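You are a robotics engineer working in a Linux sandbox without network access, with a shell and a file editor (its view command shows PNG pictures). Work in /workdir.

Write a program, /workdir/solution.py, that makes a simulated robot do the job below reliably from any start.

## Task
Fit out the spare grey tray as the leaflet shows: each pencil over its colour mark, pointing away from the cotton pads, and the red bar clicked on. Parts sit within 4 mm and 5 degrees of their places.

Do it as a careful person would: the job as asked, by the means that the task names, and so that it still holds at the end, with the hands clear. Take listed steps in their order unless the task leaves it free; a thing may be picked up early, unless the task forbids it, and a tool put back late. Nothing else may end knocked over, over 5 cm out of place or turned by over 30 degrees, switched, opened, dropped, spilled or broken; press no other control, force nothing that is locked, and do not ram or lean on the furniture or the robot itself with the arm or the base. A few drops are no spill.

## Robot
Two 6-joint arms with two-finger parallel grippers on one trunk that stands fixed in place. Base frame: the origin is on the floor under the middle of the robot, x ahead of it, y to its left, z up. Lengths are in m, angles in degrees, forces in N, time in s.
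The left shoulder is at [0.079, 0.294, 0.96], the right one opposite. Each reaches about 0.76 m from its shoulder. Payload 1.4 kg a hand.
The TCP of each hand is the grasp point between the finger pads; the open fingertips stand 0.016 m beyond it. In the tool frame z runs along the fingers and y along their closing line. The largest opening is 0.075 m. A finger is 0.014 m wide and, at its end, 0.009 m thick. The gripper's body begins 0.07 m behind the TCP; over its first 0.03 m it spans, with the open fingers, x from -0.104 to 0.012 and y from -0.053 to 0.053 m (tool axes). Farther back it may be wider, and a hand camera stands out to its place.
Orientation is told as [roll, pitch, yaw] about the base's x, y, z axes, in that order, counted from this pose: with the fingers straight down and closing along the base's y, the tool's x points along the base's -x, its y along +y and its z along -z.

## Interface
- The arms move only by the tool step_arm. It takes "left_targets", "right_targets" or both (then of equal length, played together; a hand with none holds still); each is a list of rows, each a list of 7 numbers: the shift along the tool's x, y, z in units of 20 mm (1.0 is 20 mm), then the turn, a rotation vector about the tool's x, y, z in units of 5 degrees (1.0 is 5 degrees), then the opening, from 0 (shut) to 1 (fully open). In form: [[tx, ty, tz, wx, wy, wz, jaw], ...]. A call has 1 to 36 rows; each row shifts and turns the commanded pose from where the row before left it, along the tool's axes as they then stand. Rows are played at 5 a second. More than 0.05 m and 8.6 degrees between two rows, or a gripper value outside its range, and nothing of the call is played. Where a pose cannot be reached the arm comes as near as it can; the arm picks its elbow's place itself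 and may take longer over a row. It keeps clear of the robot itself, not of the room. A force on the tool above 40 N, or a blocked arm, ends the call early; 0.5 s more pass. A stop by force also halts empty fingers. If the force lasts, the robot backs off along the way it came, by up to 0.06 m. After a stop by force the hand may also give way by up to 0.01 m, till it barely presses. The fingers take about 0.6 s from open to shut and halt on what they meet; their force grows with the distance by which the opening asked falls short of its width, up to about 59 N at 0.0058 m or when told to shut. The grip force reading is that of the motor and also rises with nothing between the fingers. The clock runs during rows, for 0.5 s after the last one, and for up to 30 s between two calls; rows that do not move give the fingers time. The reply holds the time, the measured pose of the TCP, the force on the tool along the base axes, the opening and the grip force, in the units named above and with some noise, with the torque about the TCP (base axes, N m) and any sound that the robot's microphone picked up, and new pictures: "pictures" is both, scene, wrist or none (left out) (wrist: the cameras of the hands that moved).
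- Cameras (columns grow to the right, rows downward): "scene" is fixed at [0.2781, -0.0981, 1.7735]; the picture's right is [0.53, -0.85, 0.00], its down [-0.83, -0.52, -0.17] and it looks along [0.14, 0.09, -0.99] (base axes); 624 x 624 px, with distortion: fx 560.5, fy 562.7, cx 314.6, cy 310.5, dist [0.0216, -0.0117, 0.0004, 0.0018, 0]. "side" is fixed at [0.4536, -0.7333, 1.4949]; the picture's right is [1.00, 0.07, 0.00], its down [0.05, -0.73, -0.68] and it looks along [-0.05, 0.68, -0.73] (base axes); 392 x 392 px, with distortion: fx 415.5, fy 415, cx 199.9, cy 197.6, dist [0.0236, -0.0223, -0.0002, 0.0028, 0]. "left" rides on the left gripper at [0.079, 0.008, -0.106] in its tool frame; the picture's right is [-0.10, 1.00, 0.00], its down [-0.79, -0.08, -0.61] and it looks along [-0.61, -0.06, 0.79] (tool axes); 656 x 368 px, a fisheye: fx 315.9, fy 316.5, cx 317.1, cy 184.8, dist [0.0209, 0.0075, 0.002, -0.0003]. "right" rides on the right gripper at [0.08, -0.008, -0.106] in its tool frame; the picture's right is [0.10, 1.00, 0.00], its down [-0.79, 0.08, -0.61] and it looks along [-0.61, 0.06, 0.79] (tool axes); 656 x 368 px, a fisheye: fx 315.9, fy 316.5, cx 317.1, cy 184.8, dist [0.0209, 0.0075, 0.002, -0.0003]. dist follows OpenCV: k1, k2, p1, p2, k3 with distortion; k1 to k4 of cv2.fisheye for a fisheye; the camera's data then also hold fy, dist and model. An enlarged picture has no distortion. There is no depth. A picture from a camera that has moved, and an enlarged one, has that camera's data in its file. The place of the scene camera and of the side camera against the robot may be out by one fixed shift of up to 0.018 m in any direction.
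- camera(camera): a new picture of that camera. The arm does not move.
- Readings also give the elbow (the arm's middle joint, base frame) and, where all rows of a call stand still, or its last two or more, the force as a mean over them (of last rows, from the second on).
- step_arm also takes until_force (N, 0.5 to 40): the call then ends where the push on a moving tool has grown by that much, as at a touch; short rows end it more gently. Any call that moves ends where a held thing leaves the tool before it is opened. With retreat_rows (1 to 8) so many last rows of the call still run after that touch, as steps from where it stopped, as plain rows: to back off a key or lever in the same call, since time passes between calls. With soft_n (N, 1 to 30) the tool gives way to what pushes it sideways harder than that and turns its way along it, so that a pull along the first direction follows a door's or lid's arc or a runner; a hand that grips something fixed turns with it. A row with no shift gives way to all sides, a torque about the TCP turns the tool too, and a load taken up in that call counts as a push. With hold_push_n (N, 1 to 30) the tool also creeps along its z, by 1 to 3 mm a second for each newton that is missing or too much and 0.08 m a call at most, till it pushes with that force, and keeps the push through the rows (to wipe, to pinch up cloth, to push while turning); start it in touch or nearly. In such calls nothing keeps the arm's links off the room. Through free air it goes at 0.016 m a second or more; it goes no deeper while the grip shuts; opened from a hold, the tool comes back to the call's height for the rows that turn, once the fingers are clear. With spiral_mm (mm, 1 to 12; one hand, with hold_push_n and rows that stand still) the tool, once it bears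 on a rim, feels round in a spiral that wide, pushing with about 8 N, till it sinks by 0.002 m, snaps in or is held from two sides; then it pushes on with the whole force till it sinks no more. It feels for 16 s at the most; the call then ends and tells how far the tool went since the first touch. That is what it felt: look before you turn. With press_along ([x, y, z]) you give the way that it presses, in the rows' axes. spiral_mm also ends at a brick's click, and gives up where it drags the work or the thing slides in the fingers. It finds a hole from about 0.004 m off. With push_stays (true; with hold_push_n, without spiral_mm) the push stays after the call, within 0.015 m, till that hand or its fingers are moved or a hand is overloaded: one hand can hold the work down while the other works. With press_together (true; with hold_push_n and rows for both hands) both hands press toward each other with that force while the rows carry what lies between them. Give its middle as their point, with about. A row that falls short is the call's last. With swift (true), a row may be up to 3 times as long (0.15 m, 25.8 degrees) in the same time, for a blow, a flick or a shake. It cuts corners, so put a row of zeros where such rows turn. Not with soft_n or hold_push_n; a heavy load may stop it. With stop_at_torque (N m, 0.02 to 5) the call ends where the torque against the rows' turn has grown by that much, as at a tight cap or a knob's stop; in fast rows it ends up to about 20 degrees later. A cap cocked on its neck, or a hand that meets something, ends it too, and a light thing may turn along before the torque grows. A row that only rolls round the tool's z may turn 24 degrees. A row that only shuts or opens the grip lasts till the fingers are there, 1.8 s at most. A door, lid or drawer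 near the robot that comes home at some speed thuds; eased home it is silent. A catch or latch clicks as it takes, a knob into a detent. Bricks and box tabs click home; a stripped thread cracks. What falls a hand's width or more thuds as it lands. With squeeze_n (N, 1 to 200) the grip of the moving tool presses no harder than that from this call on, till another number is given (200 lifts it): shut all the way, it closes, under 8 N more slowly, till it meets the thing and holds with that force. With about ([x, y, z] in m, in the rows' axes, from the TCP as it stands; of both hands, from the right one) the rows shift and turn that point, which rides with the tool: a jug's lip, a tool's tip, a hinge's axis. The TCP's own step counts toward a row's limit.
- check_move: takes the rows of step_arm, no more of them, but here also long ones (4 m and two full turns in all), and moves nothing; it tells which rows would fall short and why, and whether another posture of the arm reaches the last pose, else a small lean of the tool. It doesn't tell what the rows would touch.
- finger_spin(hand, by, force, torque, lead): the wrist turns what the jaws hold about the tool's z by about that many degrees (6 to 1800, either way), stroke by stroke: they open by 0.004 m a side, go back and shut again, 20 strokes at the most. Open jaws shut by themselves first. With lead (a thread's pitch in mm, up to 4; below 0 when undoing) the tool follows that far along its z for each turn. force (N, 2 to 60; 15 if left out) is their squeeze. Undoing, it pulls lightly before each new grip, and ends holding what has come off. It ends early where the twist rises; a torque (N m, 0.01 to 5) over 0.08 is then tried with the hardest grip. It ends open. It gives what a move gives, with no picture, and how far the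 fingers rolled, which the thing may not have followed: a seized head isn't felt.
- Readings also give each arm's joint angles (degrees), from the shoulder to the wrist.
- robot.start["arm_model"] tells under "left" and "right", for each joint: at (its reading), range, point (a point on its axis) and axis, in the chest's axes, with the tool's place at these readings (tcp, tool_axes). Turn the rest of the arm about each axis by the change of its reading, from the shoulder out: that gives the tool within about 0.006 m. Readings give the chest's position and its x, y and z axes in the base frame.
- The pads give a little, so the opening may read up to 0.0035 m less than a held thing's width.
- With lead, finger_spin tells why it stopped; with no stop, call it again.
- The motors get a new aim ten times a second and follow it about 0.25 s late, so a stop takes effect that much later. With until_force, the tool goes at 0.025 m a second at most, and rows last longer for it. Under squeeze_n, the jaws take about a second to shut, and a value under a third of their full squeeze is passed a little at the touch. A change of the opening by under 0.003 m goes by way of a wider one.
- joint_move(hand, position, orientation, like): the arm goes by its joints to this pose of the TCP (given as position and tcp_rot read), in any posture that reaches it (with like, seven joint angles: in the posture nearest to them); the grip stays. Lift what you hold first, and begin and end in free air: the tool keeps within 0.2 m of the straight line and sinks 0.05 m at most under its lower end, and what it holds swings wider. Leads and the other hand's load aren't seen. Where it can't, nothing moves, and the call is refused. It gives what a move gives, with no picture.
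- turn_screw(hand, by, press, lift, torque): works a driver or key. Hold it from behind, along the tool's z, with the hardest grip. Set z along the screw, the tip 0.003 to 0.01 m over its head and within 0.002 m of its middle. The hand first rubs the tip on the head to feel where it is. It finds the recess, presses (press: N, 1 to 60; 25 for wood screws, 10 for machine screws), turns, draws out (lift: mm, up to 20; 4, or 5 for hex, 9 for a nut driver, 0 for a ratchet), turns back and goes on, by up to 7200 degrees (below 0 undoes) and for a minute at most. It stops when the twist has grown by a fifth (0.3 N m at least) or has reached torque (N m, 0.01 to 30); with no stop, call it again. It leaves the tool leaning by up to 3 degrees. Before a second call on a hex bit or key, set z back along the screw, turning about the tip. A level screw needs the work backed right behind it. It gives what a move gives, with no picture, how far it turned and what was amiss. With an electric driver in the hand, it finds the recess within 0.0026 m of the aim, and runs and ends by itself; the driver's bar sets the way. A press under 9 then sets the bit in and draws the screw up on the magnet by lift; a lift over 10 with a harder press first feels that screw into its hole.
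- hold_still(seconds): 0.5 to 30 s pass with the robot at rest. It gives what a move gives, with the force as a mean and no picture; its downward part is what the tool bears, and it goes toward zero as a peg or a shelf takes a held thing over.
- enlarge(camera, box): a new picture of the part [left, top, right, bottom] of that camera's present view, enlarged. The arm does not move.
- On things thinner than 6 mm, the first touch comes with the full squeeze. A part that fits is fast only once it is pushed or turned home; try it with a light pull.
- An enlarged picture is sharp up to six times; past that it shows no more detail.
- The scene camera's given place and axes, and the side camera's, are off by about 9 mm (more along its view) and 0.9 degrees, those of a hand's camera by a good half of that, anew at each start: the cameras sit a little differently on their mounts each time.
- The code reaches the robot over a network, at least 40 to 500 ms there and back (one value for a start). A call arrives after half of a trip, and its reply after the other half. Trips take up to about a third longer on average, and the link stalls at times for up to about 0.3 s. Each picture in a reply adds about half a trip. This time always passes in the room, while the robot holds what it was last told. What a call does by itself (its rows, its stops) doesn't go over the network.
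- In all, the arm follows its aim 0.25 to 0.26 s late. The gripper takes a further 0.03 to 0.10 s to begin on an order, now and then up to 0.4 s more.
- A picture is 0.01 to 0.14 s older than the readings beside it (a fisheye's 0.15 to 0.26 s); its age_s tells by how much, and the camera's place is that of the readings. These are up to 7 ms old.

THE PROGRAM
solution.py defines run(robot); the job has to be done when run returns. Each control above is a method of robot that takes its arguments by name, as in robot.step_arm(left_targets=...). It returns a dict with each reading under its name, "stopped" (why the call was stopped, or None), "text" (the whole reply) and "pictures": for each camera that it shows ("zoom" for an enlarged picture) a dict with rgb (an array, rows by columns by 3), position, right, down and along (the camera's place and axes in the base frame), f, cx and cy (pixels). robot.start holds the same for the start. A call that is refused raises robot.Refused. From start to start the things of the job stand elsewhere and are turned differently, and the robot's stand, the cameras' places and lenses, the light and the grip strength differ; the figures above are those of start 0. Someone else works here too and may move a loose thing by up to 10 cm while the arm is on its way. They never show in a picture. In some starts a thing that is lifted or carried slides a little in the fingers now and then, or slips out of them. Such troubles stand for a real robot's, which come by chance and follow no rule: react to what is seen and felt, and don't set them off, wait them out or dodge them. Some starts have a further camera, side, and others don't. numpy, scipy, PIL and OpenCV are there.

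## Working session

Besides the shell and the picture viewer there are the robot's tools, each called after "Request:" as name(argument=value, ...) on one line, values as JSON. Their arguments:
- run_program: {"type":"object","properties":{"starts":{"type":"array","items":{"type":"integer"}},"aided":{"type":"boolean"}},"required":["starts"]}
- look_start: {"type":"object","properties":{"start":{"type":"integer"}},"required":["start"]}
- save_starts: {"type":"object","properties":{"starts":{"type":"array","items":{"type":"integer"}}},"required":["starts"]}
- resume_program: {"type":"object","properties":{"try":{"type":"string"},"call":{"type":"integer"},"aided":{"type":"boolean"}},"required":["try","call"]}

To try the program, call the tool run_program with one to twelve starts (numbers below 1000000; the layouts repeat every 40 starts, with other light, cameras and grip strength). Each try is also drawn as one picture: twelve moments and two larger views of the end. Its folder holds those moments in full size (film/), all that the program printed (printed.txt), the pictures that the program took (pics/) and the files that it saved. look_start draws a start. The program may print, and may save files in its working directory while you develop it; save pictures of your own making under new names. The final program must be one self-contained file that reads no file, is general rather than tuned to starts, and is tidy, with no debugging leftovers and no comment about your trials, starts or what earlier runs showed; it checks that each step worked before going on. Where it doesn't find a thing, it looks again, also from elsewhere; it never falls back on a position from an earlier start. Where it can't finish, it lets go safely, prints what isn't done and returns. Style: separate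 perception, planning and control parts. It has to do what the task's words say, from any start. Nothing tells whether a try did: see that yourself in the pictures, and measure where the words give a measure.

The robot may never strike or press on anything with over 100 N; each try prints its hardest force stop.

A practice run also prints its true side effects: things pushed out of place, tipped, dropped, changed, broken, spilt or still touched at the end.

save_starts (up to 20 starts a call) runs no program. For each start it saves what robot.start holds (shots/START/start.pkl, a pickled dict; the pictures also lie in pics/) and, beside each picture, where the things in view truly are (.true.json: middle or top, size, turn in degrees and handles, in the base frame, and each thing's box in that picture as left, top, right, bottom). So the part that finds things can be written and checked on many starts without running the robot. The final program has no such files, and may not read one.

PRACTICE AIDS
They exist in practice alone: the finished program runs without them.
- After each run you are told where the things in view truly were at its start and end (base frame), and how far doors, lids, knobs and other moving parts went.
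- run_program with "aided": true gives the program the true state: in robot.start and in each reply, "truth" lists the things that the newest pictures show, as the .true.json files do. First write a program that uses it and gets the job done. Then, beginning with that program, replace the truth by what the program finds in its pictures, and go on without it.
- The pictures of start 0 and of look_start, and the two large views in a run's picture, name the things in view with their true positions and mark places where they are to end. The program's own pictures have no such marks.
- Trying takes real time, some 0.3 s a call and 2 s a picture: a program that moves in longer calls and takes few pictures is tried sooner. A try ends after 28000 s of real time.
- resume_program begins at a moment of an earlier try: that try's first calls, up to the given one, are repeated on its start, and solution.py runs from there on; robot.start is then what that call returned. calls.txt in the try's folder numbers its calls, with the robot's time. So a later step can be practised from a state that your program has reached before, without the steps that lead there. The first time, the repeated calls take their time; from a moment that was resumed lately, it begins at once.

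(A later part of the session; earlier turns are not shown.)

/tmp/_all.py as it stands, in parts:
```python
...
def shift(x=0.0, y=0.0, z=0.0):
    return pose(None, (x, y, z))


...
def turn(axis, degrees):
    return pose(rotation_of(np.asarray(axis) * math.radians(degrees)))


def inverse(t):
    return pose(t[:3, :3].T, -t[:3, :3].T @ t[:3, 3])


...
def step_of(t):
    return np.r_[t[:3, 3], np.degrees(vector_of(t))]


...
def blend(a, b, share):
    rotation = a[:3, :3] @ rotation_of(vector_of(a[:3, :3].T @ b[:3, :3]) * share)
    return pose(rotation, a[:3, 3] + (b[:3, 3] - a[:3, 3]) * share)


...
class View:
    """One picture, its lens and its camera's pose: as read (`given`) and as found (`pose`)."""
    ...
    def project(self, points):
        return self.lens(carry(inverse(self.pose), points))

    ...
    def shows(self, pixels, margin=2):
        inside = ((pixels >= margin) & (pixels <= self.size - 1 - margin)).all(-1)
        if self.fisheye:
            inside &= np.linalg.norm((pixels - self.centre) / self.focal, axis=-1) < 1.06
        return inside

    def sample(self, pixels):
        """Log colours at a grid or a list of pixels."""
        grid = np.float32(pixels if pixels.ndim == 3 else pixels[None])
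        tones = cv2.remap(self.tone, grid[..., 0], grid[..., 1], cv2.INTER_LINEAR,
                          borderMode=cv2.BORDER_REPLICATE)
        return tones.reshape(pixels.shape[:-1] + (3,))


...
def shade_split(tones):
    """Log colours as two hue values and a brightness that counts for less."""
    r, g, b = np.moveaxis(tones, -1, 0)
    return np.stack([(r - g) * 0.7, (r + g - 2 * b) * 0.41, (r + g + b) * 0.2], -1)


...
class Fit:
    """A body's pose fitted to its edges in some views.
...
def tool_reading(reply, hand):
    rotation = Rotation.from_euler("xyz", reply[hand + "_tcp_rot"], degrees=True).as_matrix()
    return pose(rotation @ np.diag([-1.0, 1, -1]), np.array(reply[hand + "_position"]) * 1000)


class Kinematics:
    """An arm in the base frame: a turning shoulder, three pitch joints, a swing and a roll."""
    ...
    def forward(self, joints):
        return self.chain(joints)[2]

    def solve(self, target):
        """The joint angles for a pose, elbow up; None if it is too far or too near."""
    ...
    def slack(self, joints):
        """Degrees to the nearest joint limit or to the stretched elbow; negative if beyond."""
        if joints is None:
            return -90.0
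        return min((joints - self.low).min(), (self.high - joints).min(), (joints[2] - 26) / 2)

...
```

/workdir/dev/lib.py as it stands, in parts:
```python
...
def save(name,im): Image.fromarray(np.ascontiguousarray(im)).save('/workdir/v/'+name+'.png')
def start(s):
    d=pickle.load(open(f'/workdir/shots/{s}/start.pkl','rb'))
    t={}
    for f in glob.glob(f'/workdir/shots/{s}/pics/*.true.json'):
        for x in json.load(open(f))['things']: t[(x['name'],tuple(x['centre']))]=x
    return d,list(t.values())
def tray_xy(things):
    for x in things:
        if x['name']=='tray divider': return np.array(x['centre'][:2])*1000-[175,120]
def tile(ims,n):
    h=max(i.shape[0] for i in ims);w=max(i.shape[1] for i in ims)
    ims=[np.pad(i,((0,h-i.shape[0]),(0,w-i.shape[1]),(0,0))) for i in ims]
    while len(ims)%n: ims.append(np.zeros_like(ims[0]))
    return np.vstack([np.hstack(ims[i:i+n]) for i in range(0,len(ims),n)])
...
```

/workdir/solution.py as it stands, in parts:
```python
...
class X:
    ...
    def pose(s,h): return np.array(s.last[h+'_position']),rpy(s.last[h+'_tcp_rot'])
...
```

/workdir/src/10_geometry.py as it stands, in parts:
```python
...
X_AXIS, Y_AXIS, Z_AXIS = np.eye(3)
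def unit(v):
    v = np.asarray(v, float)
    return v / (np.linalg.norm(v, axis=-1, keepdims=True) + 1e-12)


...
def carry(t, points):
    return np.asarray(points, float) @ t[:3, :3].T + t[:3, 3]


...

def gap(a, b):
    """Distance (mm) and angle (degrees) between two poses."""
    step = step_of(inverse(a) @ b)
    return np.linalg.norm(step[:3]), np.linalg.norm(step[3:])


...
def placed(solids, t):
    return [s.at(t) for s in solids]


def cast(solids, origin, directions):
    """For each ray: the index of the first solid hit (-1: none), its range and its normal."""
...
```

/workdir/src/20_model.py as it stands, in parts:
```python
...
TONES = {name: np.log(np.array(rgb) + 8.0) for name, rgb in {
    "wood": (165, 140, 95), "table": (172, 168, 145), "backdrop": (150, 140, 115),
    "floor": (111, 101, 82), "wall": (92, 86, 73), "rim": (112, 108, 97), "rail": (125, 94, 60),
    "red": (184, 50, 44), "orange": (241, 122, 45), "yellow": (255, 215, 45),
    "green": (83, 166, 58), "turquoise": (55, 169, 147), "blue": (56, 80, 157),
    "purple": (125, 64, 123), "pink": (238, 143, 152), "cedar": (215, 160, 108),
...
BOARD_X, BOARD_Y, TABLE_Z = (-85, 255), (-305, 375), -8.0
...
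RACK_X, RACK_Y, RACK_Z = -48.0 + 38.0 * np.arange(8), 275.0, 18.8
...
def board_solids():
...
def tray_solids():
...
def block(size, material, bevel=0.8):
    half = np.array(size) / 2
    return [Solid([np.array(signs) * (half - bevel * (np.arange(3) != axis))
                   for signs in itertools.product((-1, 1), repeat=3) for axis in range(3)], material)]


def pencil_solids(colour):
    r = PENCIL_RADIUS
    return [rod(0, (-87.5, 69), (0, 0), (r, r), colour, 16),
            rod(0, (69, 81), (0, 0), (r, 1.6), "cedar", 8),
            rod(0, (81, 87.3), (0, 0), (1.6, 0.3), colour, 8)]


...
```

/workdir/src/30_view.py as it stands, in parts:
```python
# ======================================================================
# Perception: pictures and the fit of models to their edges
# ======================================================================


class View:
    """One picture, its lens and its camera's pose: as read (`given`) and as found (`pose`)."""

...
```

```bash
cd /workdir && cat > dev/t11.py <<'E'
exec(open('/workdir/dev/lib.py').read())
st,log=pickle.load(open('runs/005_start5/log.pkl','rb'))
for i,(tag,h,p,R,r) in enumerate(log):
    print(i,tag,h,p if R is None else np.round(p,3),list(r['pictures']) if 'pictures' in r else None)
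W=[r['pictures'][h]['rgb'] for tag,h,p,R,r in log if tag=='w']
save('a',tile(W[:8],2))
st,log=pickle.load(open('runs/004_start0/log.pkl','rb'))
print([(i,x[0]) for i,x in enumerate(log) if x[4].get('pictures')])
E
python dev/t11.py; ls runs/002_start0/pics | head -40; python -c "
import pickle
d=pickle.load(open('/workdir/shots/0/start.pkl','rb'))
print([k for k in d]); print(d['arm_model']['left']); print({k:(v if k!='rgb' else 0) for k,v in d['pictures']['left'].items()})"
```

```text
0  left [0.22 0.55 1.  ] []
1  right [ 0.22 -0.55  1.  ] []
2 full scene None ['scene']
3 pencil rest scene [334, 122, 438, 226] ['zoom']
4 pencil rest scene [380, 256, 484, 360] ['zoom']
5 banded cotton pad bundle scene [381, 448, 485, 552] ['zoom']
6 clip bar scene [432, 263, 536, 367] ['zoom']
7 tray scene [249, 274, 353, 378] ['zoom']
8 tray scene [290, 314, 394, 418] ['zoom']
9 tray scene [332, 355, 436, 459] ['zoom']
10 holders scene [337, 222, 441, 326] ['zoom']
11 rack scene [171, 197, 291, 317] ['zoom']
12 rack scene [235, 136, 355, 256] ['zoom']
13 board scene [142, 97, 582, 537] ['zoom']
14 w right [ 0.36 -0.2   0.92] ['right']
15 w right [ 0.36 -0.2   0.83] ['right']
16 wz right [144, 0, 512, 368] ['zoom']
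17 w right [ 0.36 -0.12  0.81] ['right']
18 wz right [144, 0, 512, 368] ['zoom']
19 w right [ 0.36 -0.15  0.82] ['right']
20 wz right [144, 0, 512, 368] ['zoom']
21 w right [ 0.36 -0.1   0.82] ['right']
22 wz right [144, 0, 512, 368] ['zoom']
23 w right [ 0.41 -0.04  0.82] ['right']
24 wz right [144, 0, 512, 368] ['zoom']
25 w right [ 0.36 -0.2   0.84] ['right']
26 wz right [144, 0, 512, 368] ['zoom']
27 w right [ 0.42 -0.2   0.84] ['right']
28 wz right [144, 0, 512, 368] ['zoom']
29  right [ 0.22 -0.55  1.  ] []
30 w left [0.36 0.01 0.92] ['left']
31 w left [0.36 0.01 0.83] ['left']
32 wz left [144, 0, 512, 368] ['zoom']
33 w left [ 0.36 -0.06  0.81] ['left']
34 wz left [144, 0, 512, 368] ['zoom']
35 w left [ 0.36 -0.15  0.82] ['left']
36 wz left [144, 0, 512, 368] ['zoom']
37 w left [ 0.36 -0.14  0.82] ['left']
38 wz left [144, 0, 512, 368] ['zoom']
39 w left [0.46 0.01 0.83] ['left']
40 wz left [144, 0, 512, 368] ['zoom']
41 w left [0.41 0.18 0.82] ['left']
42 wz left [144, 0, 512, 368] ['zoom']
43 w left [0.41 0.18 0.82] ['left']
44 wz left [144, 0, 512, 368] ['zoom']
45 w left [0.41 0.18 0.82] ['left']
46 wz left [144, 0, 512, 368] ['zoom']
47 j left [0.41 0.18 0.82] ['left']
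48 j left [0.41 0.18 0.82] ['left']
[(1, 'sc'), (2, 'sc'), (3, 'sc'), (4, 'sc'), (5, 'sc'), (6, 'sc'), (7, 'a'), (8, 'b'), (9, 'c'), (10, 'c1'), (11, 'c2'), (12, 'd'), (13, 'd1'), (62, 'e'), (63, 'f'), (64, 'g'), (65, 'h'), (66, 'i'), (67, 'j'), (68, 'k'), (69, 'l')]
000_left.json
000_left.png
000_right.json
000_right.png
000_scene.json
000_scene.png
000_side.json
000_side.png
001_zoom.json
001_zoom.png
002_zoom.json
002_zoom.png
003_zoom.json
003_zoom.png
004_zoom.json
004_zoom.png
005_zoom.json
005_zoom.png
006_zoom.json
006_zoom.png
007_zoom.json
007_zoom.png
['stopped', 'text', 'time_s', 'left_position', 'left_tcp_rot', 'left_wrist_force', 'left_wrist_torque', 'left_opening', 'left_grip_force', 'left_joint angles', 'left_elbow', 'right_position', 'right_tcp_rot', 'right_wrist_force', 'right_wrist_torque', 'right_opening', 'right_grip_force', 'right_joint angles', 'right_elbow', 'chest position', 'chest axes', 'pictures', 'arm_model']
{'at': [17.37, 15.03, 0.0, 90.77, 74.1, 90.59, 17.25], 'range': [[-148.0, 173.0], [-88.0, 118.0], [0.0, 0.0], [2.0, 175.0], [-88.0, 88.0], [2.0, 178.0], [-118.0, 118.0]], 'point': [[0.06, 0.3, -0.0409], [0.0791, 0.294, 0.0], [0.0791, 0.294, 0.0], [0.1444, 0.2736, 0.255], [0.385, 0.1983, 0.246], [0.4228, 0.1865, 0.172], [0.3853, 0.1986, 0.1367]], 'axis': [[0.0, 0.0, -1.0], [0.2985, 0.9544, 0.0], [0.0, 0.0, 0.0], [0.2985, 0.9544, 0.0], [0.2985, 0.9544, 0.0], [0.9544, -0.2985, 0.0017], [-0.0047, -0.0094, 0.9999]], 'slides': [False, False, False, False, False, False, False], 'tcp': [0.3419, 0.2, 0.0055], 'tool_axes': [[-1.0, 0.002, -0.0047], [0.002, 1.0, 0.0094], [0.0047, 0.0094, -0.9999]]}
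{'position': array([0.2615, 0.2055, 1.0715]), 'right': array([0.1005, 0.9949, 0.0099]), 'down': array([ 0.7834, -0.0853,  0.6155]), 'along': array([ 0.6133, -0.0541, -0.788 ]), 'f': 315.9, 'cx': 317.1, 'cy': 184.8, 'fy': 316.5, 'dist': array([ 0.0209,  0.0075,  0.002 , -0.0003]), 'model': 'fisheye', 'age_s': 0.212, 'rgb': 0}
```

View /workdir/v/a.png

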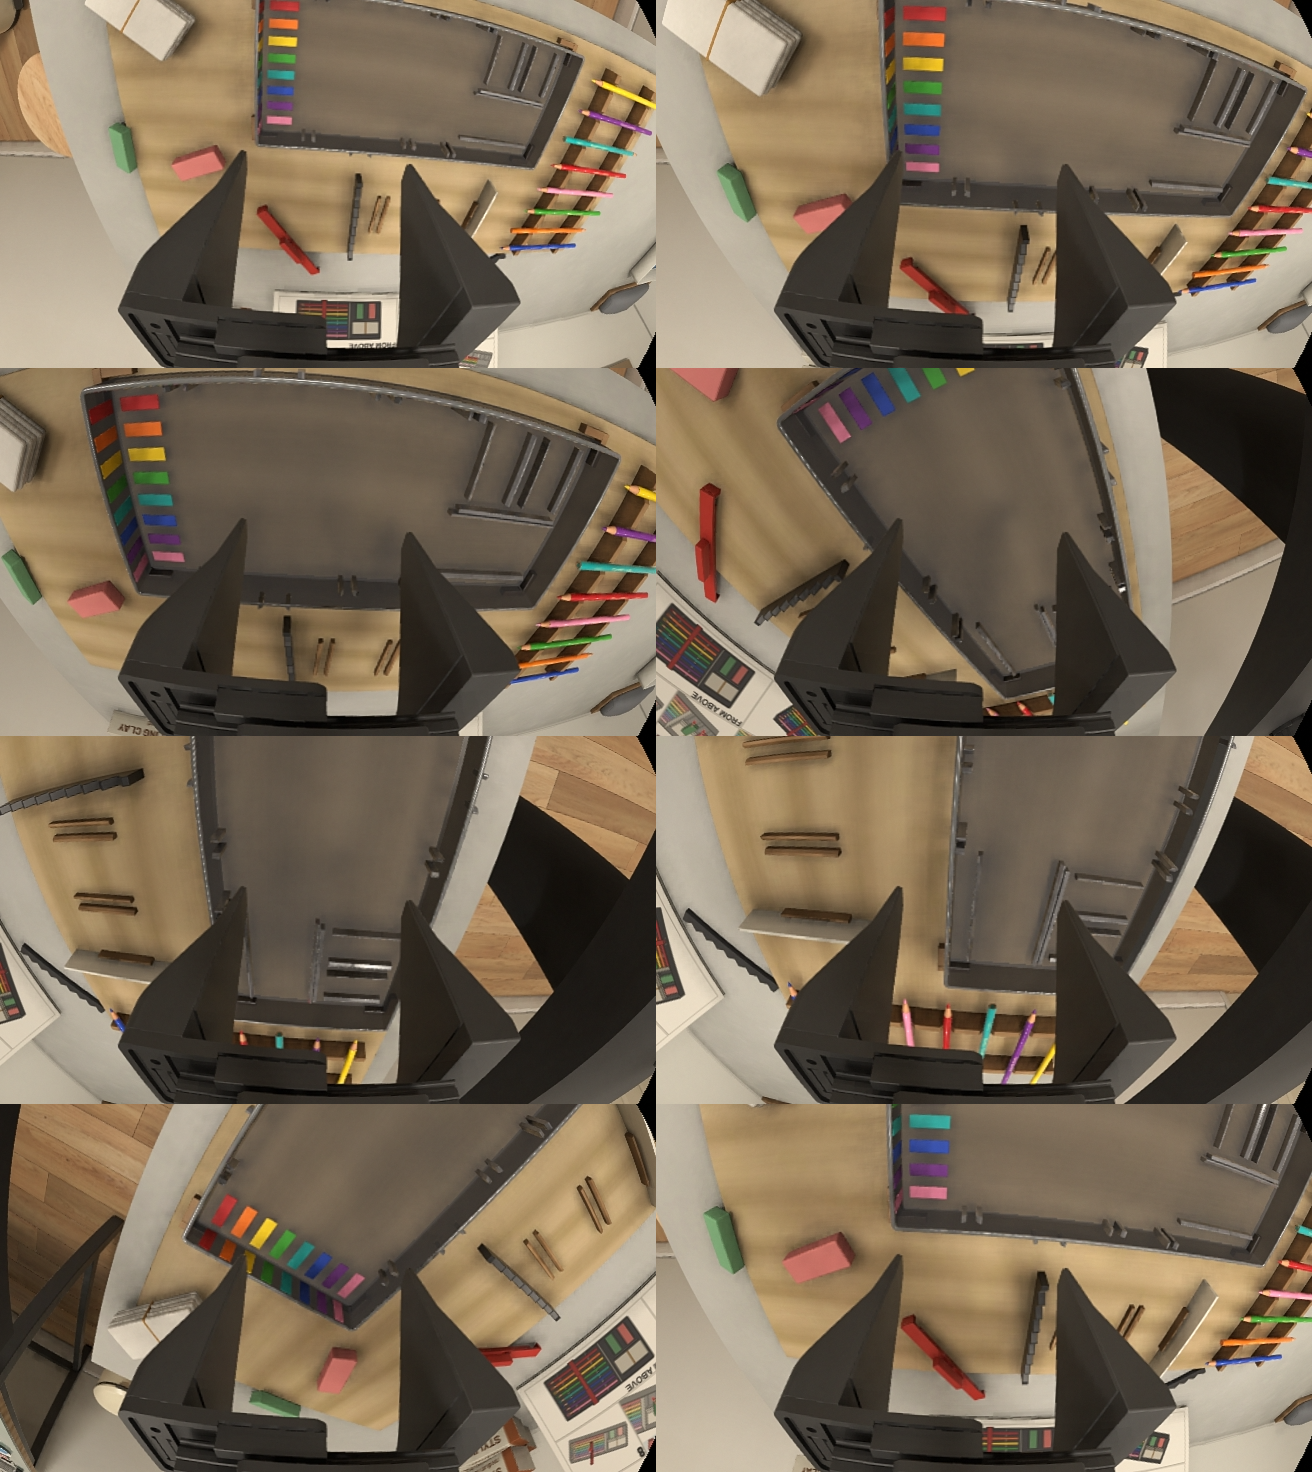

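```bash
cd /workdir && python - <<'E'
import re
s=open('src/30_view.py').read()
s=s.replace("# ======================================================================\n\n\nclass View","# ======================================================================\n\nPIXEL_ORIGIN = 0.5\nEDGE_NOISE = 0.6\n\n\nclass View")
open('src/30_view.py','w').write(s)
E
cat > dev/build.py <<'E'
import glob,sys
parts=[open(f).read().rstrip('\n') for f in sorted(glob.glob('/workdir/src/*.py'))]
parts+=[open('/workdir/dev/'+n+'.py').read().rstrip('\n') for n in sys.argv[1:]]
s='\n\n\n'.join(parts)+'\n'
compile(s,'solution.py','exec')
open('/workdir/solution.py','w').write(s); print(len(s.splitlines()),'lines')
E
cat > dev/xb.py <<'E'
import pickle,time
np.set_printoptions(precision=2,suppress=True,linewidth=170)
def pr(*a): print(*a,file=open('out.txt','a'))
def rpy(*r): return Rotation.from_euler('xyz',r,degrees=True).as_matrix()@np.diag([-1.,1,-1])
class XA:
    def __init__(s,robot,h):
        s.r=robot;s.h=h;s.k=Kinematics(robot.start,h);s.last=robot.start;s.cmd=tool_reading(s.last,h);s.jaw=1.
    def play(s,poses,pictures='none',**k):
        rows=[]
        for p in poses:
            d=step_of(inverse(s.cmd)@p); s.cmd=p
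            rows.append([float(v) for v in np.r_[d[:3]/20,d[3:]/5,s.jaw]])
        while rows:
            s.last=s.r.step_arm(**{s.h+'_targets':rows[:36]},pictures=pictures if len(rows)<=36 else 'none',**k); rows=rows[36:]
        return s.last
    def go(s,p,step=25,hold=0,**k):
        d,a=gap(s.cmd,p); n=int(max(1,math.ceil(d/step),math.ceil(a/7)))
        return s.play([blend(s.cmd,p,(i+1)/n) for i in range(n)]+[p]*hold,**k)
    def jm(s,p):
        r=Rotation.from_matrix(p[:3,:3]@np.diag([-1.,1,-1])).as_euler('xyz',degrees=True)
        s.last=s.r.joint_move(hand=s.h,position=[float(v) for v in p[:3,3]/1000],orientation=[float(v) for v in r]); s.cmd=p
        return s.last
    @property
    def T(s): return tool_reading(s.last,s.h)
    @property
    def q(s): return s.k.solve(s.T)
    def err(s): return s.q-s.k.solve(s.cmd)
    def jplay(s,qs,**k): return s.play([s.k.forward(q) for q in qs],**k)
E
cat > dev/x1.py <<'E'
def run(robot):
    a=XA(robot,'right'); L={}
    P=pose(rpy(0,0,0),(356,-120,860))
    t=time.time(); r=a.jm(P); pr('jm',r['text'],time.time()-t,a.err())
    t=time.time(); r=a.jm(P); pr('jm',r['time_s'],time.time()-t,a.err())
    P=pose(rpy(0,0,0),(356,-120,850))
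    t=time.time(); r=a.jm(P); pr('jm',r['time_s'],time.time()-t,a.err())
    q0=a.k.solve(P); sg=np.array([1,1,1,-1,1,1.])
    a.jplay([q0-2*sg]*2); 
    for d in list(np.arange(-2,1.51,.15))+list(np.arange(1.35,-2,-.15)):
        a.jplay([q0+d*sg]); pr('st %.2f'%d,(a.q-q0)*sg,a.last['right_wrist_force'])
    x=-2
    for n in (1,1,2,2,4,4,8,8,16,16):
        a.jplay([q0+sg*(x-2*x*(i+1)/n) for i in range(n)]); x=-x; e=a.err()*sg
        a.jplay([q0+sg*x]*3); pr('ramp',n,x,e,a.err()*sg)
    d0=np.array([.35,.75,.7,.6,.7,.8])
    for name,amps,per in [('a',np.linspace(2.5,.5,9),1),('b',np.linspace(2,1,6),1),('c',np.linspace(2,.5,6),2),('d',np.linspace(3,1,6),1),('e',np.ones(8)*1.5,1),('f',np.ones(8),1)]:
        for x in (2,-2):
            a.jplay([q0+sg*x]*2+[q0]+[q0+sg*d0*m*(-1)**i for i,m in enumerate(amps) for _ in range(per)]+[q0]); pr('dith',name,x,a.err()*sg,(a.T-P)[:3,3])
E
python dev/build.py xb x1
```

```text
668 lines
```

Request:
run_program(starts=[0])

```text
start 0: the program ran to its end; ended at 110 s after 83 calls; force stops 0; side effects: none; picture: runs/007_start0/film.png
truly, at the start (base frame, m): tray divider middle [0.531, 0.025, 0.761], turned -90.0 degrees; pencil rest middle [0.559, -0.342, 0.757], turned -174.0 degrees; pencil rest middle [0.585, -0.123, 0.757], turned -85.0 degrees; carmine studio pencil middle [0.422, 0.18, 0.767], turned -90.0 degrees; tangerine studio pencil middle [0.536, 0.18, 0.767], turned 90.0 degrees; lemon studio pencil middle [0.308, 0.18, 0.767], turned -90.0 degrees; leaf studio pencil middle [0.498, 0.18, 0.767], turned -90.0 degrees; turquoise studio pencil middle [0.384, 0.18, 0.767], turned 90.0 degrees; cobalt studio pencil middle [0.574, 0.18, 0.767], turned -90.0 degrees; plum studio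 pencil middle [0.346, 0.18, 0.767], turned -90.0 degrees; blush studio pencil middle [0.46, 0.18, 0.767], turned -90.0 degrees; banded cotton pad bundle middle [0.299, -0.408, 0.76], turned 48.0 degrees; pink block eraser middle [0.576, -0.173, 0.755], turned -52.0 degrees; green block eraser middle [0.452, -0.388, 0.755], turned -61.0 degrees; clip bar middle [0.603, -0.073, 0.757], turned 96.0 degrees; pencil project board middle [0.441, -0.06, 0.754], turned -90.0 degrees
truly, at the end (base frame, m): tray divider middle [0.531, 0.025, 0.761], turned -90.0 degrees; pencil rest middle [0.559, -0.342, 0.757], turned -174.0 degrees; pencil rest middle [0.585, -0.123, 0.757], turned -85.0 degrees; carmine studio pencil middle [0.422, 0.18, 0.767], turned -90.0 degrees; tangerine studio pencil middle [0.536, 0.18, 0.767], turned 90.0 degrees; lemon studio pencil middle [0.308, 0.18, 0.767], turned -90.0 degrees; leaf studio pencil middle [0.498, 0.18, 0.767], turned -90.0 degrees; turquoise studio pencil middle [0.384, 0.18, 0.767], turned 90.0 degrees; cobalt studio pencil middle [0.574, 0.18, 0.767], turned -90.0 degrees; plum studio pencil middle [0.346, 0.18, 0.767], turned -90.0 degrees; blush studio pencil middle [0.46, 0.18, 0.767], turned -90.0 degrees; banded cotton pad bundle middle [0.299, -0.408, 0.76], turned 48.0 degrees; pink block eraser middle [0.576, -0.173, 0.755], turned -52.0 degrees; green block eraser middle [0.452, -0.388, 0.755], turned -61.0 degrees; clip bar middle [0.603, -0.073, 0.757], turned 96.0 degrees; spare grey tray middle [0.356, -0.095, 0.763], turned -90.0 degrees
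```

```bash
cd /workdir && cat runs/007_start0/out.txt | cut -c1-200
```

```text
jm time_s: 1.5
left_position: [0.3421, 0.2003, 0.9656]
left_tcp_rot: [0.6, -0.3, -0.1]
left_wrist_force: [0.4, 0.8, 1.1]
left_wrist_torque: [0.02, -0.02, 0.03]
left_opening: 0.0749
left_grip_force: 0.1
left_joint angles: [17.4, 15.0, 0.0, 90.8, 74.1, 90.6, 17.2]
left_elbow: [0.1444, 0.2739, 1.2111]
right_position: [0.3536, -0.1212, 0.8624]
right_tcp_rot: [0.0, -0.1, 0.3]
right_wrist_force: [-2.8, -1.6, -0.1]
right_wrist_torque: [-0.01, 0.0, 0.07]
right_opening: 0.0753
right_grip_force: 0.0
right_joint angles: [27.9, 28.6, 0.0, 95.9, 55.4, 90.0, 27.6]
right_elbow: [0.1899, -0.2304, 1.1921]
chest position: [0.0, 0.0, 0.9598]
chest axes: [[1.0, 0.0001, 0.0], [-0.0001, 1.0, 0.0], [0.0, 0.0, 1.0]] 0.6983771324157715 [ 0.06 -0.8   0.63  0.08  0.05 -0.24]
jm 2.3 0.4111776351928711 [ 0.13 -0.7   0.5   0.16 -0.09 -0.17]
jm 3.1 0.40872669219970703 [ 0.09 -0.72 -0.55  0.46 -0.03 -0.21]
st -2.00 [-1.69 -1.   -1.1  -1.44 -1.57 -1.77] [0.2, 0.4, -0.7]
st -1.85 [-1.61 -1.33 -1.34 -1.6  -1.48 -1.7 ] [-2.1, -0.5, -0.3]
st -1.70 [-1.61 -1.32 -1.38 -1.64 -1.48 -1.7 ] [0.8, 0.0, -0.7]
st -1.55 [-1.58 -1.31 -1.37 -1.61 -1.48 -1.67] [-0.4, 0.0, 0.0]
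st -1.40 [-1.47 -1.35 -1.31 -1.59 -1.48 -1.66] [0.1, 0.5, -1.2]
st -1.25 [-1.38 -1.33 -1.33 -1.49 -1.21 -1.27] [-1.3, -0.1, 0.2]
st -1.10 [-1.35 -1.38 -1.3  -1.38 -1.25 -1.34] [-0.4, 0.2, 0.0]
st -0.95 [-1.1  -1.31 -1.34 -1.4  -0.93 -1.1 ] [-0.8, -0.9, 1.0]
st -0.80 [-0.98 -1.36 -1.25 -1.35 -0.93 -0.98] [-0.2, 0.0, 0.4]
st -0.65 [-0.89 -1.31 -1.26 -1.09 -0.93 -0.89] [-0.1, -0.5, 0.9]
st -0.50 [-0.6  -0.97 -1.14 -0.99 -0.66 -0.7 ] [-0.3, 0.0, 0.9]
st -0.35 [-0.51 -1.01 -0.88 -0.63 -0.7  -0.61] [1.5, 1.3, 0.3]
st -0.20 [-0.41 -0.69 -0.74 -0.53 -0.44 -0.61] [0.2, -0.5, 1.5]
st -0.05 [-0.22 -0.69 -0.59 -0.38 -0.43 -0.42] [0.3, 0.2, 0.7]
st 0.10 [-0.15 -0.43 -0.39 -0.32 -0.31 -0.45] [-0.5, -0.6, 0.1]
st 0.25 [ 0.05 -0.43 -0.35 -0.2  -0.26 -0.25] [0.9, -1.1, 0.8]
st 0.40 [ 0.04 -0.14 -0.14 -0.01 -0.08  0.14] [0.2, -0.6, 0.3]
st 0.55 [0.27 0.04 0.09 0.22 0.05 0.37] [-1.0, -0.4, 0.2]
st 0.70 [0.27 0.16 0.05 0.21 0.   0.37] [-0.3, 0.1, 0.3]
st 0.85 [0.54 0.37 0.28 0.37 0.3  0.64] [0.4, 0.6, 0.3]
st 1.00 [0.76 0.4  0.65 0.63 0.57 0.66] [0.0, -1.9, 1.2]
st 1.15 [0.7  0.34 0.92 0.89 0.48 0.6 ] [2.1, -0.1, 1.5]
st 1.30 [0.85 0.74 0.92 0.93 0.73 0.65] [0.5, 0.2, 0.4]
st 1.45 [0.81 0.83 0.89 1.02 0.65 0.61] [-0.2, -0.6, 1.7]
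st 1.35 [0.88 0.75 1.04 1.05 0.73 0.69] [0.1, -0.6, 0.3]
st 1.20 [0.88 0.74 1.03 1.03 0.73 0.69] [-0.9, -1.2, 0.6]
st 1.05 [0.86 0.74 1.03 0.94 0.69 0.66] [-1.1, -0.3, 0.0]
st 0.90 [0.75 0.76 1.02 0.95 0.69 0.65] [-0.5, -0.5, -0.5]
st 0.75 [0.72 0.77 0.97 0.83 0.64 0.62] [-0.8, -0.4, 0.1]
st 0.60 [0.69 0.76 0.97 0.81 0.64 0.59] [-0.1, -0.3, -0.2]
st 0.45 [0.62 0.74 0.94 0.77 0.64 0.62] [0.2, 0.4, -0.4]
st 0.30 [0.6  0.81 0.61 0.27 0.63 0.6 ] [-0.2, -1.0, -0.7]
st 0.15 [0.36 0.79 0.6  0.31 0.33 0.36] [0.8, 0.6, -1.2]
st 0.00 [0.33 0.83 0.29 0.03 0.33 0.33] [-0.5, -0.7, -0.8]
st -0.15 [ 0.16  0.68  0.06 -0.16  0.2   0.26] [0.4, 1.6, 0.2]
st -0.30 [-0.02  0.77 -0.03 -0.33  0.11  0.08] [-0.4, 0.6, -0.8]
st -0.45 [-0.08  0.54 -0.11 -0.34 -0.06  0.12] [-0.3, 0.3, -2.0]
st -0.60 [-0.23  0.49 -0.26 -0.53 -0.06 -0.03] [-1.0, -0.4, -0.6]
st -0.75 [-0.52  0.18 -0.34 -0.65 -0.36 -0.72] [-1.0, 0.4, -1.1]
st -0.90 [-0.56 -0.23 -0.29 -0.56 -0.58 -0.66] [0.7, 0.3, -0.1]
st -1.05 [-0.69 -0.25 -0.51 -0.89 -0.63 -0.79] [-1.2, -0.9, -0.7]
st -1.20 [-0.93 -0.65 -0.54 -0.87 -0.85 -1.03] [1.6, -0.5, -0.6]
st -1.35 [-0.98 -0.66 -0.66 -1.01 -0.85 -1.07] [-0.9, 0.5, -0.9]
st -1.50 [-1.05 -0.61 -0.92 -1.21 -0.85 -1.15] [0.0, 0.6, -0.1]
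st -1.65 [-1.26 -0.9  -1.03 -1.3  -1.25 -1.25] [-1.3, -0.7, -0.4]
st -1.80 [-1.42 -1.05 -1.25 -1.54 -1.3  -1.31] [-0.7, -0.2, -1.2]
st -1.95 [-1.75 -1.36 -1.39 -1.63 -1.57 -1.54] [0.8, -0.2, -0.4]
ramp 1 2 [-0.32 -0.72 -0.04  0.03 -0.27 -0.31] [-0.29 -0.64 -0.05  0.01 -0.32 -0.28]
ramp 1 -2 [0.48 0.7  0.93 0.39 0.48 0.49] [0.47 0.69 0.95 0.49 0.52 0.58]
ramp 2 2 [-0.41 -0.62 -0.27 -0.36 -0.42 -0.3 ] [-0.28 -0.71 -0.15 -0.33 -0.42 -0.27]
ramp 2 -2 [0.12 0.77 0.44 0.4  0.24 0.13] [0.15 0.79 0.42 0.45 0.38 0.16]
ramp 4 2 [-0.49 -0.79 -0.49 -0.6  -0.68 -0.48] [-0.42 -0.87 -0.34 -0.41 -0.49 -0.51]
ramp 4 -2 [0.33 0.83 0.45 0.38 0.43 0.34] [0.3  0.79 0.36 0.35 0.47 0.31]
ramp 8 2 [-0.45 -0.93 -0.11 -0.17 -0.57 -0.74] [-0.43 -0.93 -0.09 -0.17 -0.57 -0.72]
ramp 8 -2 [0.16 1.05 0.34 0.09 0.34 0.17] [0.15 1.07 0.31 0.08 0.34 0.17]
ramp 16 2 [-0.48 -1.03 -0.04 -0.21 -0.58 -0.57] [-0.5  -0.97 -0.12 -0.32 -0.63 -0.59]
ramp 16 -2 [0.35 0.87 0.4  0.2  0.57 0.46] [0.32 0.85 0.43 0.21 0.57 0.53]
dith a 2 [-0.12  0.11  0.21  0.05 -0.14 -0.22] [-0.9 -1.  -1.3]
dith a -2 [-0.15 -0.11  0.43  0.05  0.08 -0.15] [-1.3 -2.1 -0.9]
dith b 2 [-0.09 -0.03  0.25 -0.14 -0.19 -0.09] [-1.7 -1.  -0.5]
dith b -2 [-0.16 -0.02  0.02 -0.04 -0.13 -0.26] [ 0.1 -0.8  0.1]
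dith c 2 [-0.24  0.32  0.13  0.09  0.04 -0.14] [-0.1 -1.9 -2.3]
dith c -2 [-0.06  0.25 -0.23 -0.3   0.17  0.04] [ 0.1 -0.9 -0.5]
dith d 2 [ 0.06  0.04  0.29  0.06 -0.14 -0.05] [-1.7 -0.1 -1.2]
dith d -2 [-0.02 -0.06  0.51  0.31  0.04 -0.22] [-1.3 -1.1 -1.6]
dith e 2 [-0.06  0.07 -0.44 -0.36  0.   -0.26] [ 1.  -0.1  1.3]
dith e -2 [ 0.09  0.24 -0.59 -0.26 -0.18 -0.01] [1.2 1.8 0.9]
dith f 2 [-0.12  0.59 -0.27 -0.3  -0.1  -0.22] [-0.5 -0.9 -2.2]
dith f -2 [-0.27  0.29 -0.35 -0.33 -0.14 -0.17] [ 0.8 -1.1 -0.2]
```

```bash
cd /workdir && cat > dev/x2.py <<'E'
def run(robot):
    log=[]
    O=[np.array(t['centre'][:2])*1000-[175,120] for t in robot.start['truth'] if t['name']=='tray divider'][0]
    A={h:XA(robot,h) for h in('left','right')}
    park={h:pose(rpy(0,0,0),(220,s*550,1000)) for h,s in(('left',1),('right',-1))}
    for h in A: A[h].jm(park[h])
    log.append(('scene',None,None,robot.camera(camera='scene')))
    for b in ([130,100,400,370],[300,220,570,490],[300,330,570,600]): log.append(('sz',None,None,robot.enlarge(camera='scene',box=b)))
    rng=np.random.default_rng(1)
    for h,s in(('left',1),('right',-1)):
        a=A[h]; P=pose(rpy(0,0,0),(O[0],O[1]+s*60,900)); a.go(P,40,hold=1,pictures='wrist'); log.append(('w',h,P,a.last))
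        n=0
        while n<22:
            lean=rng.uniform(-30,10) if n%2 else 0
            p=np.r_[O[0]+rng.uniform(-60,220),O[1]+s*rng.uniform(-120,280),748+rng.uniform(85,130)]
            P=pose(rpy(rng.uniform(-10,10)*(n%2),lean,0)@turn(Z_AXIS,rng.uniform(-100,100))[:3,:3],p)
            if a.k.slack(a.k.solve(P))<5 or min(a.k.slack(a.k.solve(blend(a.cmd,P,u))) for u in (.25,.5,.75))<2: continue
            a.go(P,35,hold=1,pictures='wrist'); log.append(('w',h,P,a.last)); n+=1
            pr(h,n,a.err(),a.last['stopped'])
        P=pose(rpy(0,0,0),(O[0],O[1]-10,830)); a.go(P); q0=a.k.solve(P)
        for sg in ([1,1,1,1,1,1],[-1,-1,-1,-1,-1,-1],[1,-1,1,-1,1,-1],[-1,1,-1,1,-1,1],[1,1,-1,-1,1,-1],[-1,-1,1,1,-1,1]):
            sg=np.array(sg,float)
            a.jplay([q0-sg*2.]*2+[q0-sg,q0+sg*.4,q0+sg*.4],pictures='wrist'); log.append(('b',h,sg,a.last))
        a.go(shift(0,0,100)@P); a.go(park[h],40)
    pickle.dump((robot.start,log),open('log.pkl','wb'))
E
python dev/build.py xb x2
```

```text
674 lines
```

Request:
run_program(starts=[3,8], aided=true)

```text
start 3: the program ran to its end; ended at 169 s after 70 calls; force stops 0; side effects: none; picture: runs/008_start3/film.png
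truly, at the start (base frame, m): tray divider middle [0.481, 0.175, 0.761], turned -90.0 degrees; pencil rest middle [0.582, 0.109, 0.755], turned -117.0 degrees; pencil rest middle [0.481, 0.045, 0.757], turned -90.0 degrees; carmine studio pencil middle [0.372, 0.33, 0.767], turned -90.0 degrees; tangerine studio pencil middle [0.486, 0.33, 0.767], turned 90.0 degrees; lemon studio pencil middle [0.258, 0.33, 0.767], turned -90.0 degrees; leaf studio pencil middle [0.448, 0.33, 0.767], turned -90.0 degrees; turquoise studio pencil middle [0.334, 0.33, 0.767], turned 90.0 degrees; cobalt studio pencil middle [0.524, 0.33, 0.767], turned -90.0 degrees; plum studio pencil middle [0.296, 0.33, 0.767], turned -90.0 degrees; blush studio pencil middle [0.41, 0.33, 0.767], turned -90.0 degrees; banded cotton pad bundle middle [0.476, -0.129, 0.76], turned -127.0 degrees; pink block eraser middle [0.317, -0.268, 0.752], turned 50.0 degrees; green block eraser middle [0.44, -0.304, 0.747], turned 20.0 degrees; clip bar middle [0.557, -0.02, 0.757], turned -99.0 degrees; spare grey tray middle [0.306, 0.055, 0.763], turned -90.0 degrees
truly, at the end (base frame, m): tray divider middle [0.481, 0.175, 0.761], turned -90.0 degrees; pencil rest middle [0.582, 0.109, 0.755], turned -117.0 degrees; pencil rest middle [0.481, 0.045, 0.757], turned -90.0 degrees; carmine studio pencil middle [0.372, 0.33, 0.767], turned -90.0 degrees; tangerine studio pencil middle [0.486, 0.33, 0.767], turned 90.0 degrees; lemon studio pencil middle [0.258, 0.33, 0.767], turned -90.0 degrees; leaf studio pencil middle [0.448, 0.33, 0.767], turned -90.0 degrees; turquoise studio pencil middle [0.334, 0.33, 0.767], turned 90.0 degrees; cobalt studio pencil middle [0.524, 0.33, 0.767], turned -90.0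 degrees; plum studio pencil middle [0.296, 0.33, 0.767], turned -90.0 degrees; blush studio pencil middle [0.41, 0.33, 0.767], turned -90.0 degrees; banded cotton pad bundle middle [0.476, -0.129, 0.76], turned -127.0 degrees; pink block eraser middle [0.317, -0.268, 0.752], turned 50.0 degrees; green block eraser middle [0.44, -0.304, 0.747], turned 20.0 degrees; clip bar middle [0.557, -0.02, 0.757], turned -99.0 degrees

start 8: the program ran to its end; ended at 179 s after 70 calls; force stops 0; side effects: none; picture: runs/008_start8/film.png
truly, at the start (base frame, m): tray divider middle [0.431, 0.125, 0.761], turned -90.0 degrees; pencil rest middle [0.546, 0.046, 0.749], turned -161.0 degrees; pencil rest middle [0.492, -0.168, 0.757], turned 8.0 degrees; carmine studio pencil middle [0.322, 0.28, 0.767], turned -90.0 degrees; tangerine studio pencil middle [0.436, 0.28, 0.767], turned 90.0 degrees; lemon studio pencil middle [0.208, 0.28, 0.767], turned -90.0 degrees; leaf studio pencil middle [0.398, 0.28, 0.767], turned -90.0 degrees; turquoise studio pencil middle [0.284, 0.28, 0.767], turned 90.0 degrees; cobalt studio pencil middle [0.474, 0.28, 0.767], turned -90.0 degrees; plum studio pencil middle [0.246, 0.28, 0.767], turned -90.0 degrees; blush studio pencil middle [0.36, 0.28, 0.767], turned -90.0 degrees; banded cotton pad bundle middle [0.195, -0.308, 0.759], turned -91.0 degrees; pink block eraser middle [0.268, -0.347, 0.747], turned -74.0 degrees; green block eraser middle [0.446, -0.115, 0.755], turned -22.0 degrees; clip bar middle [0.416, -0.28, 0.757], turned -21.0 degrees; pencil project board middle [0.341, 0.04, 0.754], turned -90.0 degrees
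truly, at the end (base frame, m): tray divider middle [0.431, 0.125, 0.761], turned -90.0 degrees; pencil rest middle [0.546, 0.046, 0.749], turned -161.0 degrees; pencil rest middle [0.492, -0.168, 0.757], turned 8.0 degrees; carmine studio pencil middle [0.322, 0.28, 0.767], turned -90.0 degrees; tangerine studio pencil middle [0.436, 0.28, 0.767], turned 90.0 degrees; lemon studio pencil middle [0.208, 0.28, 0.767], turned -90.0 degrees; leaf studio pencil middle [0.398, 0.28, 0.767], turned -90.0 degrees; turquoise studio pencil middle [0.284, 0.28, 0.767], turned 90.0 degrees; cobalt studio pencil middle [0.474, 0.28, 0.767], turned -90.0 degrees; plum studio pencil middle [0.246, 0.28, 0.767], turned -90.0 degrees; blush studio pencil middle [0.36, 0.28, 0.767], turned -90.0 degrees; banded cotton pad bundle middle [0.195, -0.308, 0.759], turned -91.0 degrees; pink block eraser middle [0.268, -0.347, 0.747], turned -74.0 degrees; green block eraser middle [0.446, -0.115, 0.755], turned -22.0 degrees; clip bar middle [0.416, -0.28, 0.757], turned -21.0 degrees
```

```bash
cd /workdir && python - <<'E'
s=open('src/10_geometry.py').read()
s=s.replace('''def gap(a, b):''','''def adjoint(t):
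    """Turns small motions in the frame that `t` places into small motions in the outer frame."""
    rotation = t[:3, :3]
    lever = np.cross(t[:3, 3], rotation.T).T * math.radians(1)
    return np.block([[rotation, lever], [np.zeros((3, 3)), rotation]])


def gap(a, b):''')
open('src/10_geometry.py','w').write(s)
E
cat > src/32_locate.py <<'E'
class CameraFix:
    """A camera's pose in the board's frame, from the known things that its views show.

    `guess` and `covariance` (small motions in the camera's frame) tell what is known before;
    `riders` are things that move with the camera, in its frame.
    """

    def __init__(self, views, solids, guess, covariance, riders=(), reach=8.0):
        for view in views:
            view.pose = guess
        spread = -adjoint(guess) @ np.linalg.cholesky(covariance)
        fit = Fit(views, solids, np.eye(4), spread, placed(riders, guess), reach)
        self.pose = inverse(fit.pose) @ guess
        self.share, self.count, self.fit = fit.share, fit.count, fit
        back = np.linalg.inv(np.linalg.cholesky(covariance))
        self.information = back.T @ (fit.information - np.eye(6)) @ back
        self.surprise = np.linalg.norm(fit.state)
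        for view in views:
            view.pose = self.pose


def overhead(view, frame, xs, ys, z):
    """A picture's log colours on a level grid (rows along y), and where the picture shows it."""
    grid = np.stack(np.broadcast_arrays(xs[None], ys[:, None], z), -1)
    pixels = view.project(carry(frame, grid))
    return view.sample(pixels), view.shows(pixels)


def find_board(view):
    """Guesses of the board's pose in the base frame, best first, from a picture from above."""
    cell = 4.0
    xs, ys = np.arange(BOARD_X[0] - 12, BOARD_X[1] + 12, cell), np.arange(BOARD_Y[0] - 12, BOARD_Y[1] + 12, cell)
    solids = board_solids() + tray_solids()
    eye = np.array([0, 0, 1e5])
    grid = np.stack(np.broadcast_arrays(xs[None], ys[:, None], 0), -1).reshape(-1, 3)
    index = cast(solids, eye, unit(grid - eye))[0]
    tones = np.array([TONES.get(s.material, TONES["wall"]) for s in solids])[index]
    pattern = np.float32(shade_split(tones).reshape(len(ys), len(xs), 3))
    pattern = cv2.GaussianBlur(pattern, (0, 0), 0.7)
    span = np.arange(-640, 640, cell)
    guesses = []
    for yaw in range(-180, 180, 3):
        frame = shift(400, 0, BOARD_HEIGHT) @ turn(Z_AXIS, yaw)
        picture = np.float32(shade_split(overhead(view, frame, span, span, 0)[0]))
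        _, score, _, (column, row) = cv2.minMaxLoc(cv2.matchTemplate(picture, pattern, cv2.TM_CCOEFF_NORMED))
        guesses.append((score, frame @ shift(span[column] - xs[0], span[row] - ys[0])))
    return [guess for _, guess in sorted(guesses, key=lambda g: -g[0])[:4]]
E
sed -i 's/^BOARD_X, BOARD_Y, TABLE_Z = .*/BOARD_HEIGHT = 748.0\n&/' src/20_model.py
sed -i '/^PIXEL_ORIGIN=0.5/d' dev/lib.py
cat >> dev/lib.py <<'E'
import time
def show(view,fits,scale=1,gamma=.8,cam=False):
    im=np.clip((view.rgb/255.)**gamma*255,0,255).astype(np.uint8)
    im=cv2.resize(im,None,fx=scale,fy=scale,interpolation=cv2.INTER_CUBIC)
    for f in fits:
        P=np.eye(4) if hasattr(f,'fit') else f.pose
        f=getattr(f,'fit',f); k=0
        for o in getattr(f,'outlines',[]):
            m=f.matched[k:k+len(o.points)];k+=len(o.points)
            if o.view is view:
                for p,ok in zip(view.project(carry(P,o.points)),m):
                    q=((p+.5)*scale-.5)*16
                    cv2.circle(im,(int(q[0]),int(q[1])),16,(0,255,0) if ok else (255,0,255),-1,cv2.LINE_AA,4)
    return im
RACK=['yellow','purple','turquoise','red','pink','green','orange','blue']
def rack_solids():
    return sum([placed(pencil_solids(c),shift(x,RACK_Y,RACK_Z)@turn(Z_AXIS,90 if c in('turquoise','orange') else -90)) for c,x in zip(RACK,RACK_X)],[])
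E
cat > dev/t12.py <<'E'
exec(open('/workdir/dev/lib.py').read())
S=board_solids()+tray_solids(); ims=[]
for s in range(20):
    d,T=start(s); v=View(d['pictures']['scene']); t=time.time()
    G=find_board(v); t1=time.time()
    f=CameraFix([v],S,inverse(G[0])@v.given,np.diag([15,15,15,1.2,1.2,1.2])**2,reach=10)
    B=v.given@inverse(f.pose)
    print(s,step_of(G[0])[[0,1,5]],step_of(B)-np.r_[tray_xy(T),748,0,0,0],'%.2f'%f.share,f.count,'%.1f %.1f'%(t1-t,time.time()-t1))
    ims.append(show(v,[f]))
save('a',tile(ims[:2],2))
E
python dev/t12.py
```

```text
0 [ 345. -107.    0.] [-12.34 -11.31 -10.4   -0.37   0.31  -0.11] 0.63 324 5.1 0.4
1 [405. -35.   0.] [ -1.21  10.54 -14.06  -1.07  -0.21   0.27] 0.47 244 4.2 0.3
2 [547.68 321.26 -69.  ] [296.51 410.72   5.92   0.14  -0.09 -69.46] 0.09 37 4.4 0.3
3 [325.  57.   0.] [18.59  0.68 -6.77 -0.62 -0.13  0.26] 0.40 181 4.1 0.2
4 [321.  61.   0.] [ 15.56   4.96 -15.94  -0.66  -0.09   0.64] 0.45 208 4.1 0.3
5 [ 353. -111.    0.] [ -2.28 -14.03 -33.18  -0.09   0.43   0.06] 0.33 186 4.0 0.5
6 [ 77.6  175.66  -6.  ] [-235.47  264.19    2.05   -0.18    0.04   -5.35] 0.06 26 4.9 0.3
7 [ 173.23 -243.85  -57.  ] [-83.95 -97.52   6.96   0.2    0.19 -57.59] 0.05 30 4.3 0.5
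8 [245.  25.   0.] [-11.49  21.49 -18.07  -0.78  -0.34   0.55] 0.48 191 4.1 0.3
9 [365.  21.   0.] [  9.84  15.18 -11.19  -1.24  -0.45  -0.64] 0.46 259 4.4 0.4
10 [393. -59.   0.] [-17.27 -11.31   9.48   0.17   0.09  -0.66] 0.48 273 5.2 0.3
11 [401.  57.   0.] [-5.56  0.5  -2.22 -0.42 -0.05  0.64] 0.70 484 5.0 0.6
12 [337. -55.   0.] [-18.75 -11.29  -4.7   -0.76   0.05  -0.37] 0.45 248 6.4 0.4
13 [ 80.2  145.94  -3.  ] [-220.22  253.    -20.25    0.06   -0.49   -2.51] 0.04 22 5.8 0.8
14 [249. -63.   0.] [ -6.82 -18.24  -0.3   -0.03  -0.26  -0.88] 0.61 389 6.7 0.7
15 [401. -91.   0.] [ -3.94   4.35 -19.32  -0.2   -0.18  -0.75] 0.40 229 6.5 0.6
16 [425. -23.   0.] [ 17.76 -28.03   0.2   -0.16  -0.14  -0.45] 0.79 327 5.9 0.5
17 [  57.92 -355.58  -93.  ] [-238.1  -271.63   16.79   -0.1    -0.62  -91.91] 0.10 46 5.4 0.6
18 [357. -39.   0.] [-0.96  7.53 -3.18  0.05  0.43  0.41] 0.64 372 6.2 0.6
19 [ 289. -119.    0.] [-14.08 -19.71 -15.98  -0.38   0.04  -0.01] 0.58 293 6.1 0.6
```

```bash
cd /workdir && cat > dev/t13.py <<'E'
exec(open('/workdir/dev/lib.py').read())
save('a',tile([start(s)[0]['pictures']['scene']['rgb'] for s in (2,6,7,13,17,16)],3))
E
python dev/t13.py
```

```text
(no output)
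```

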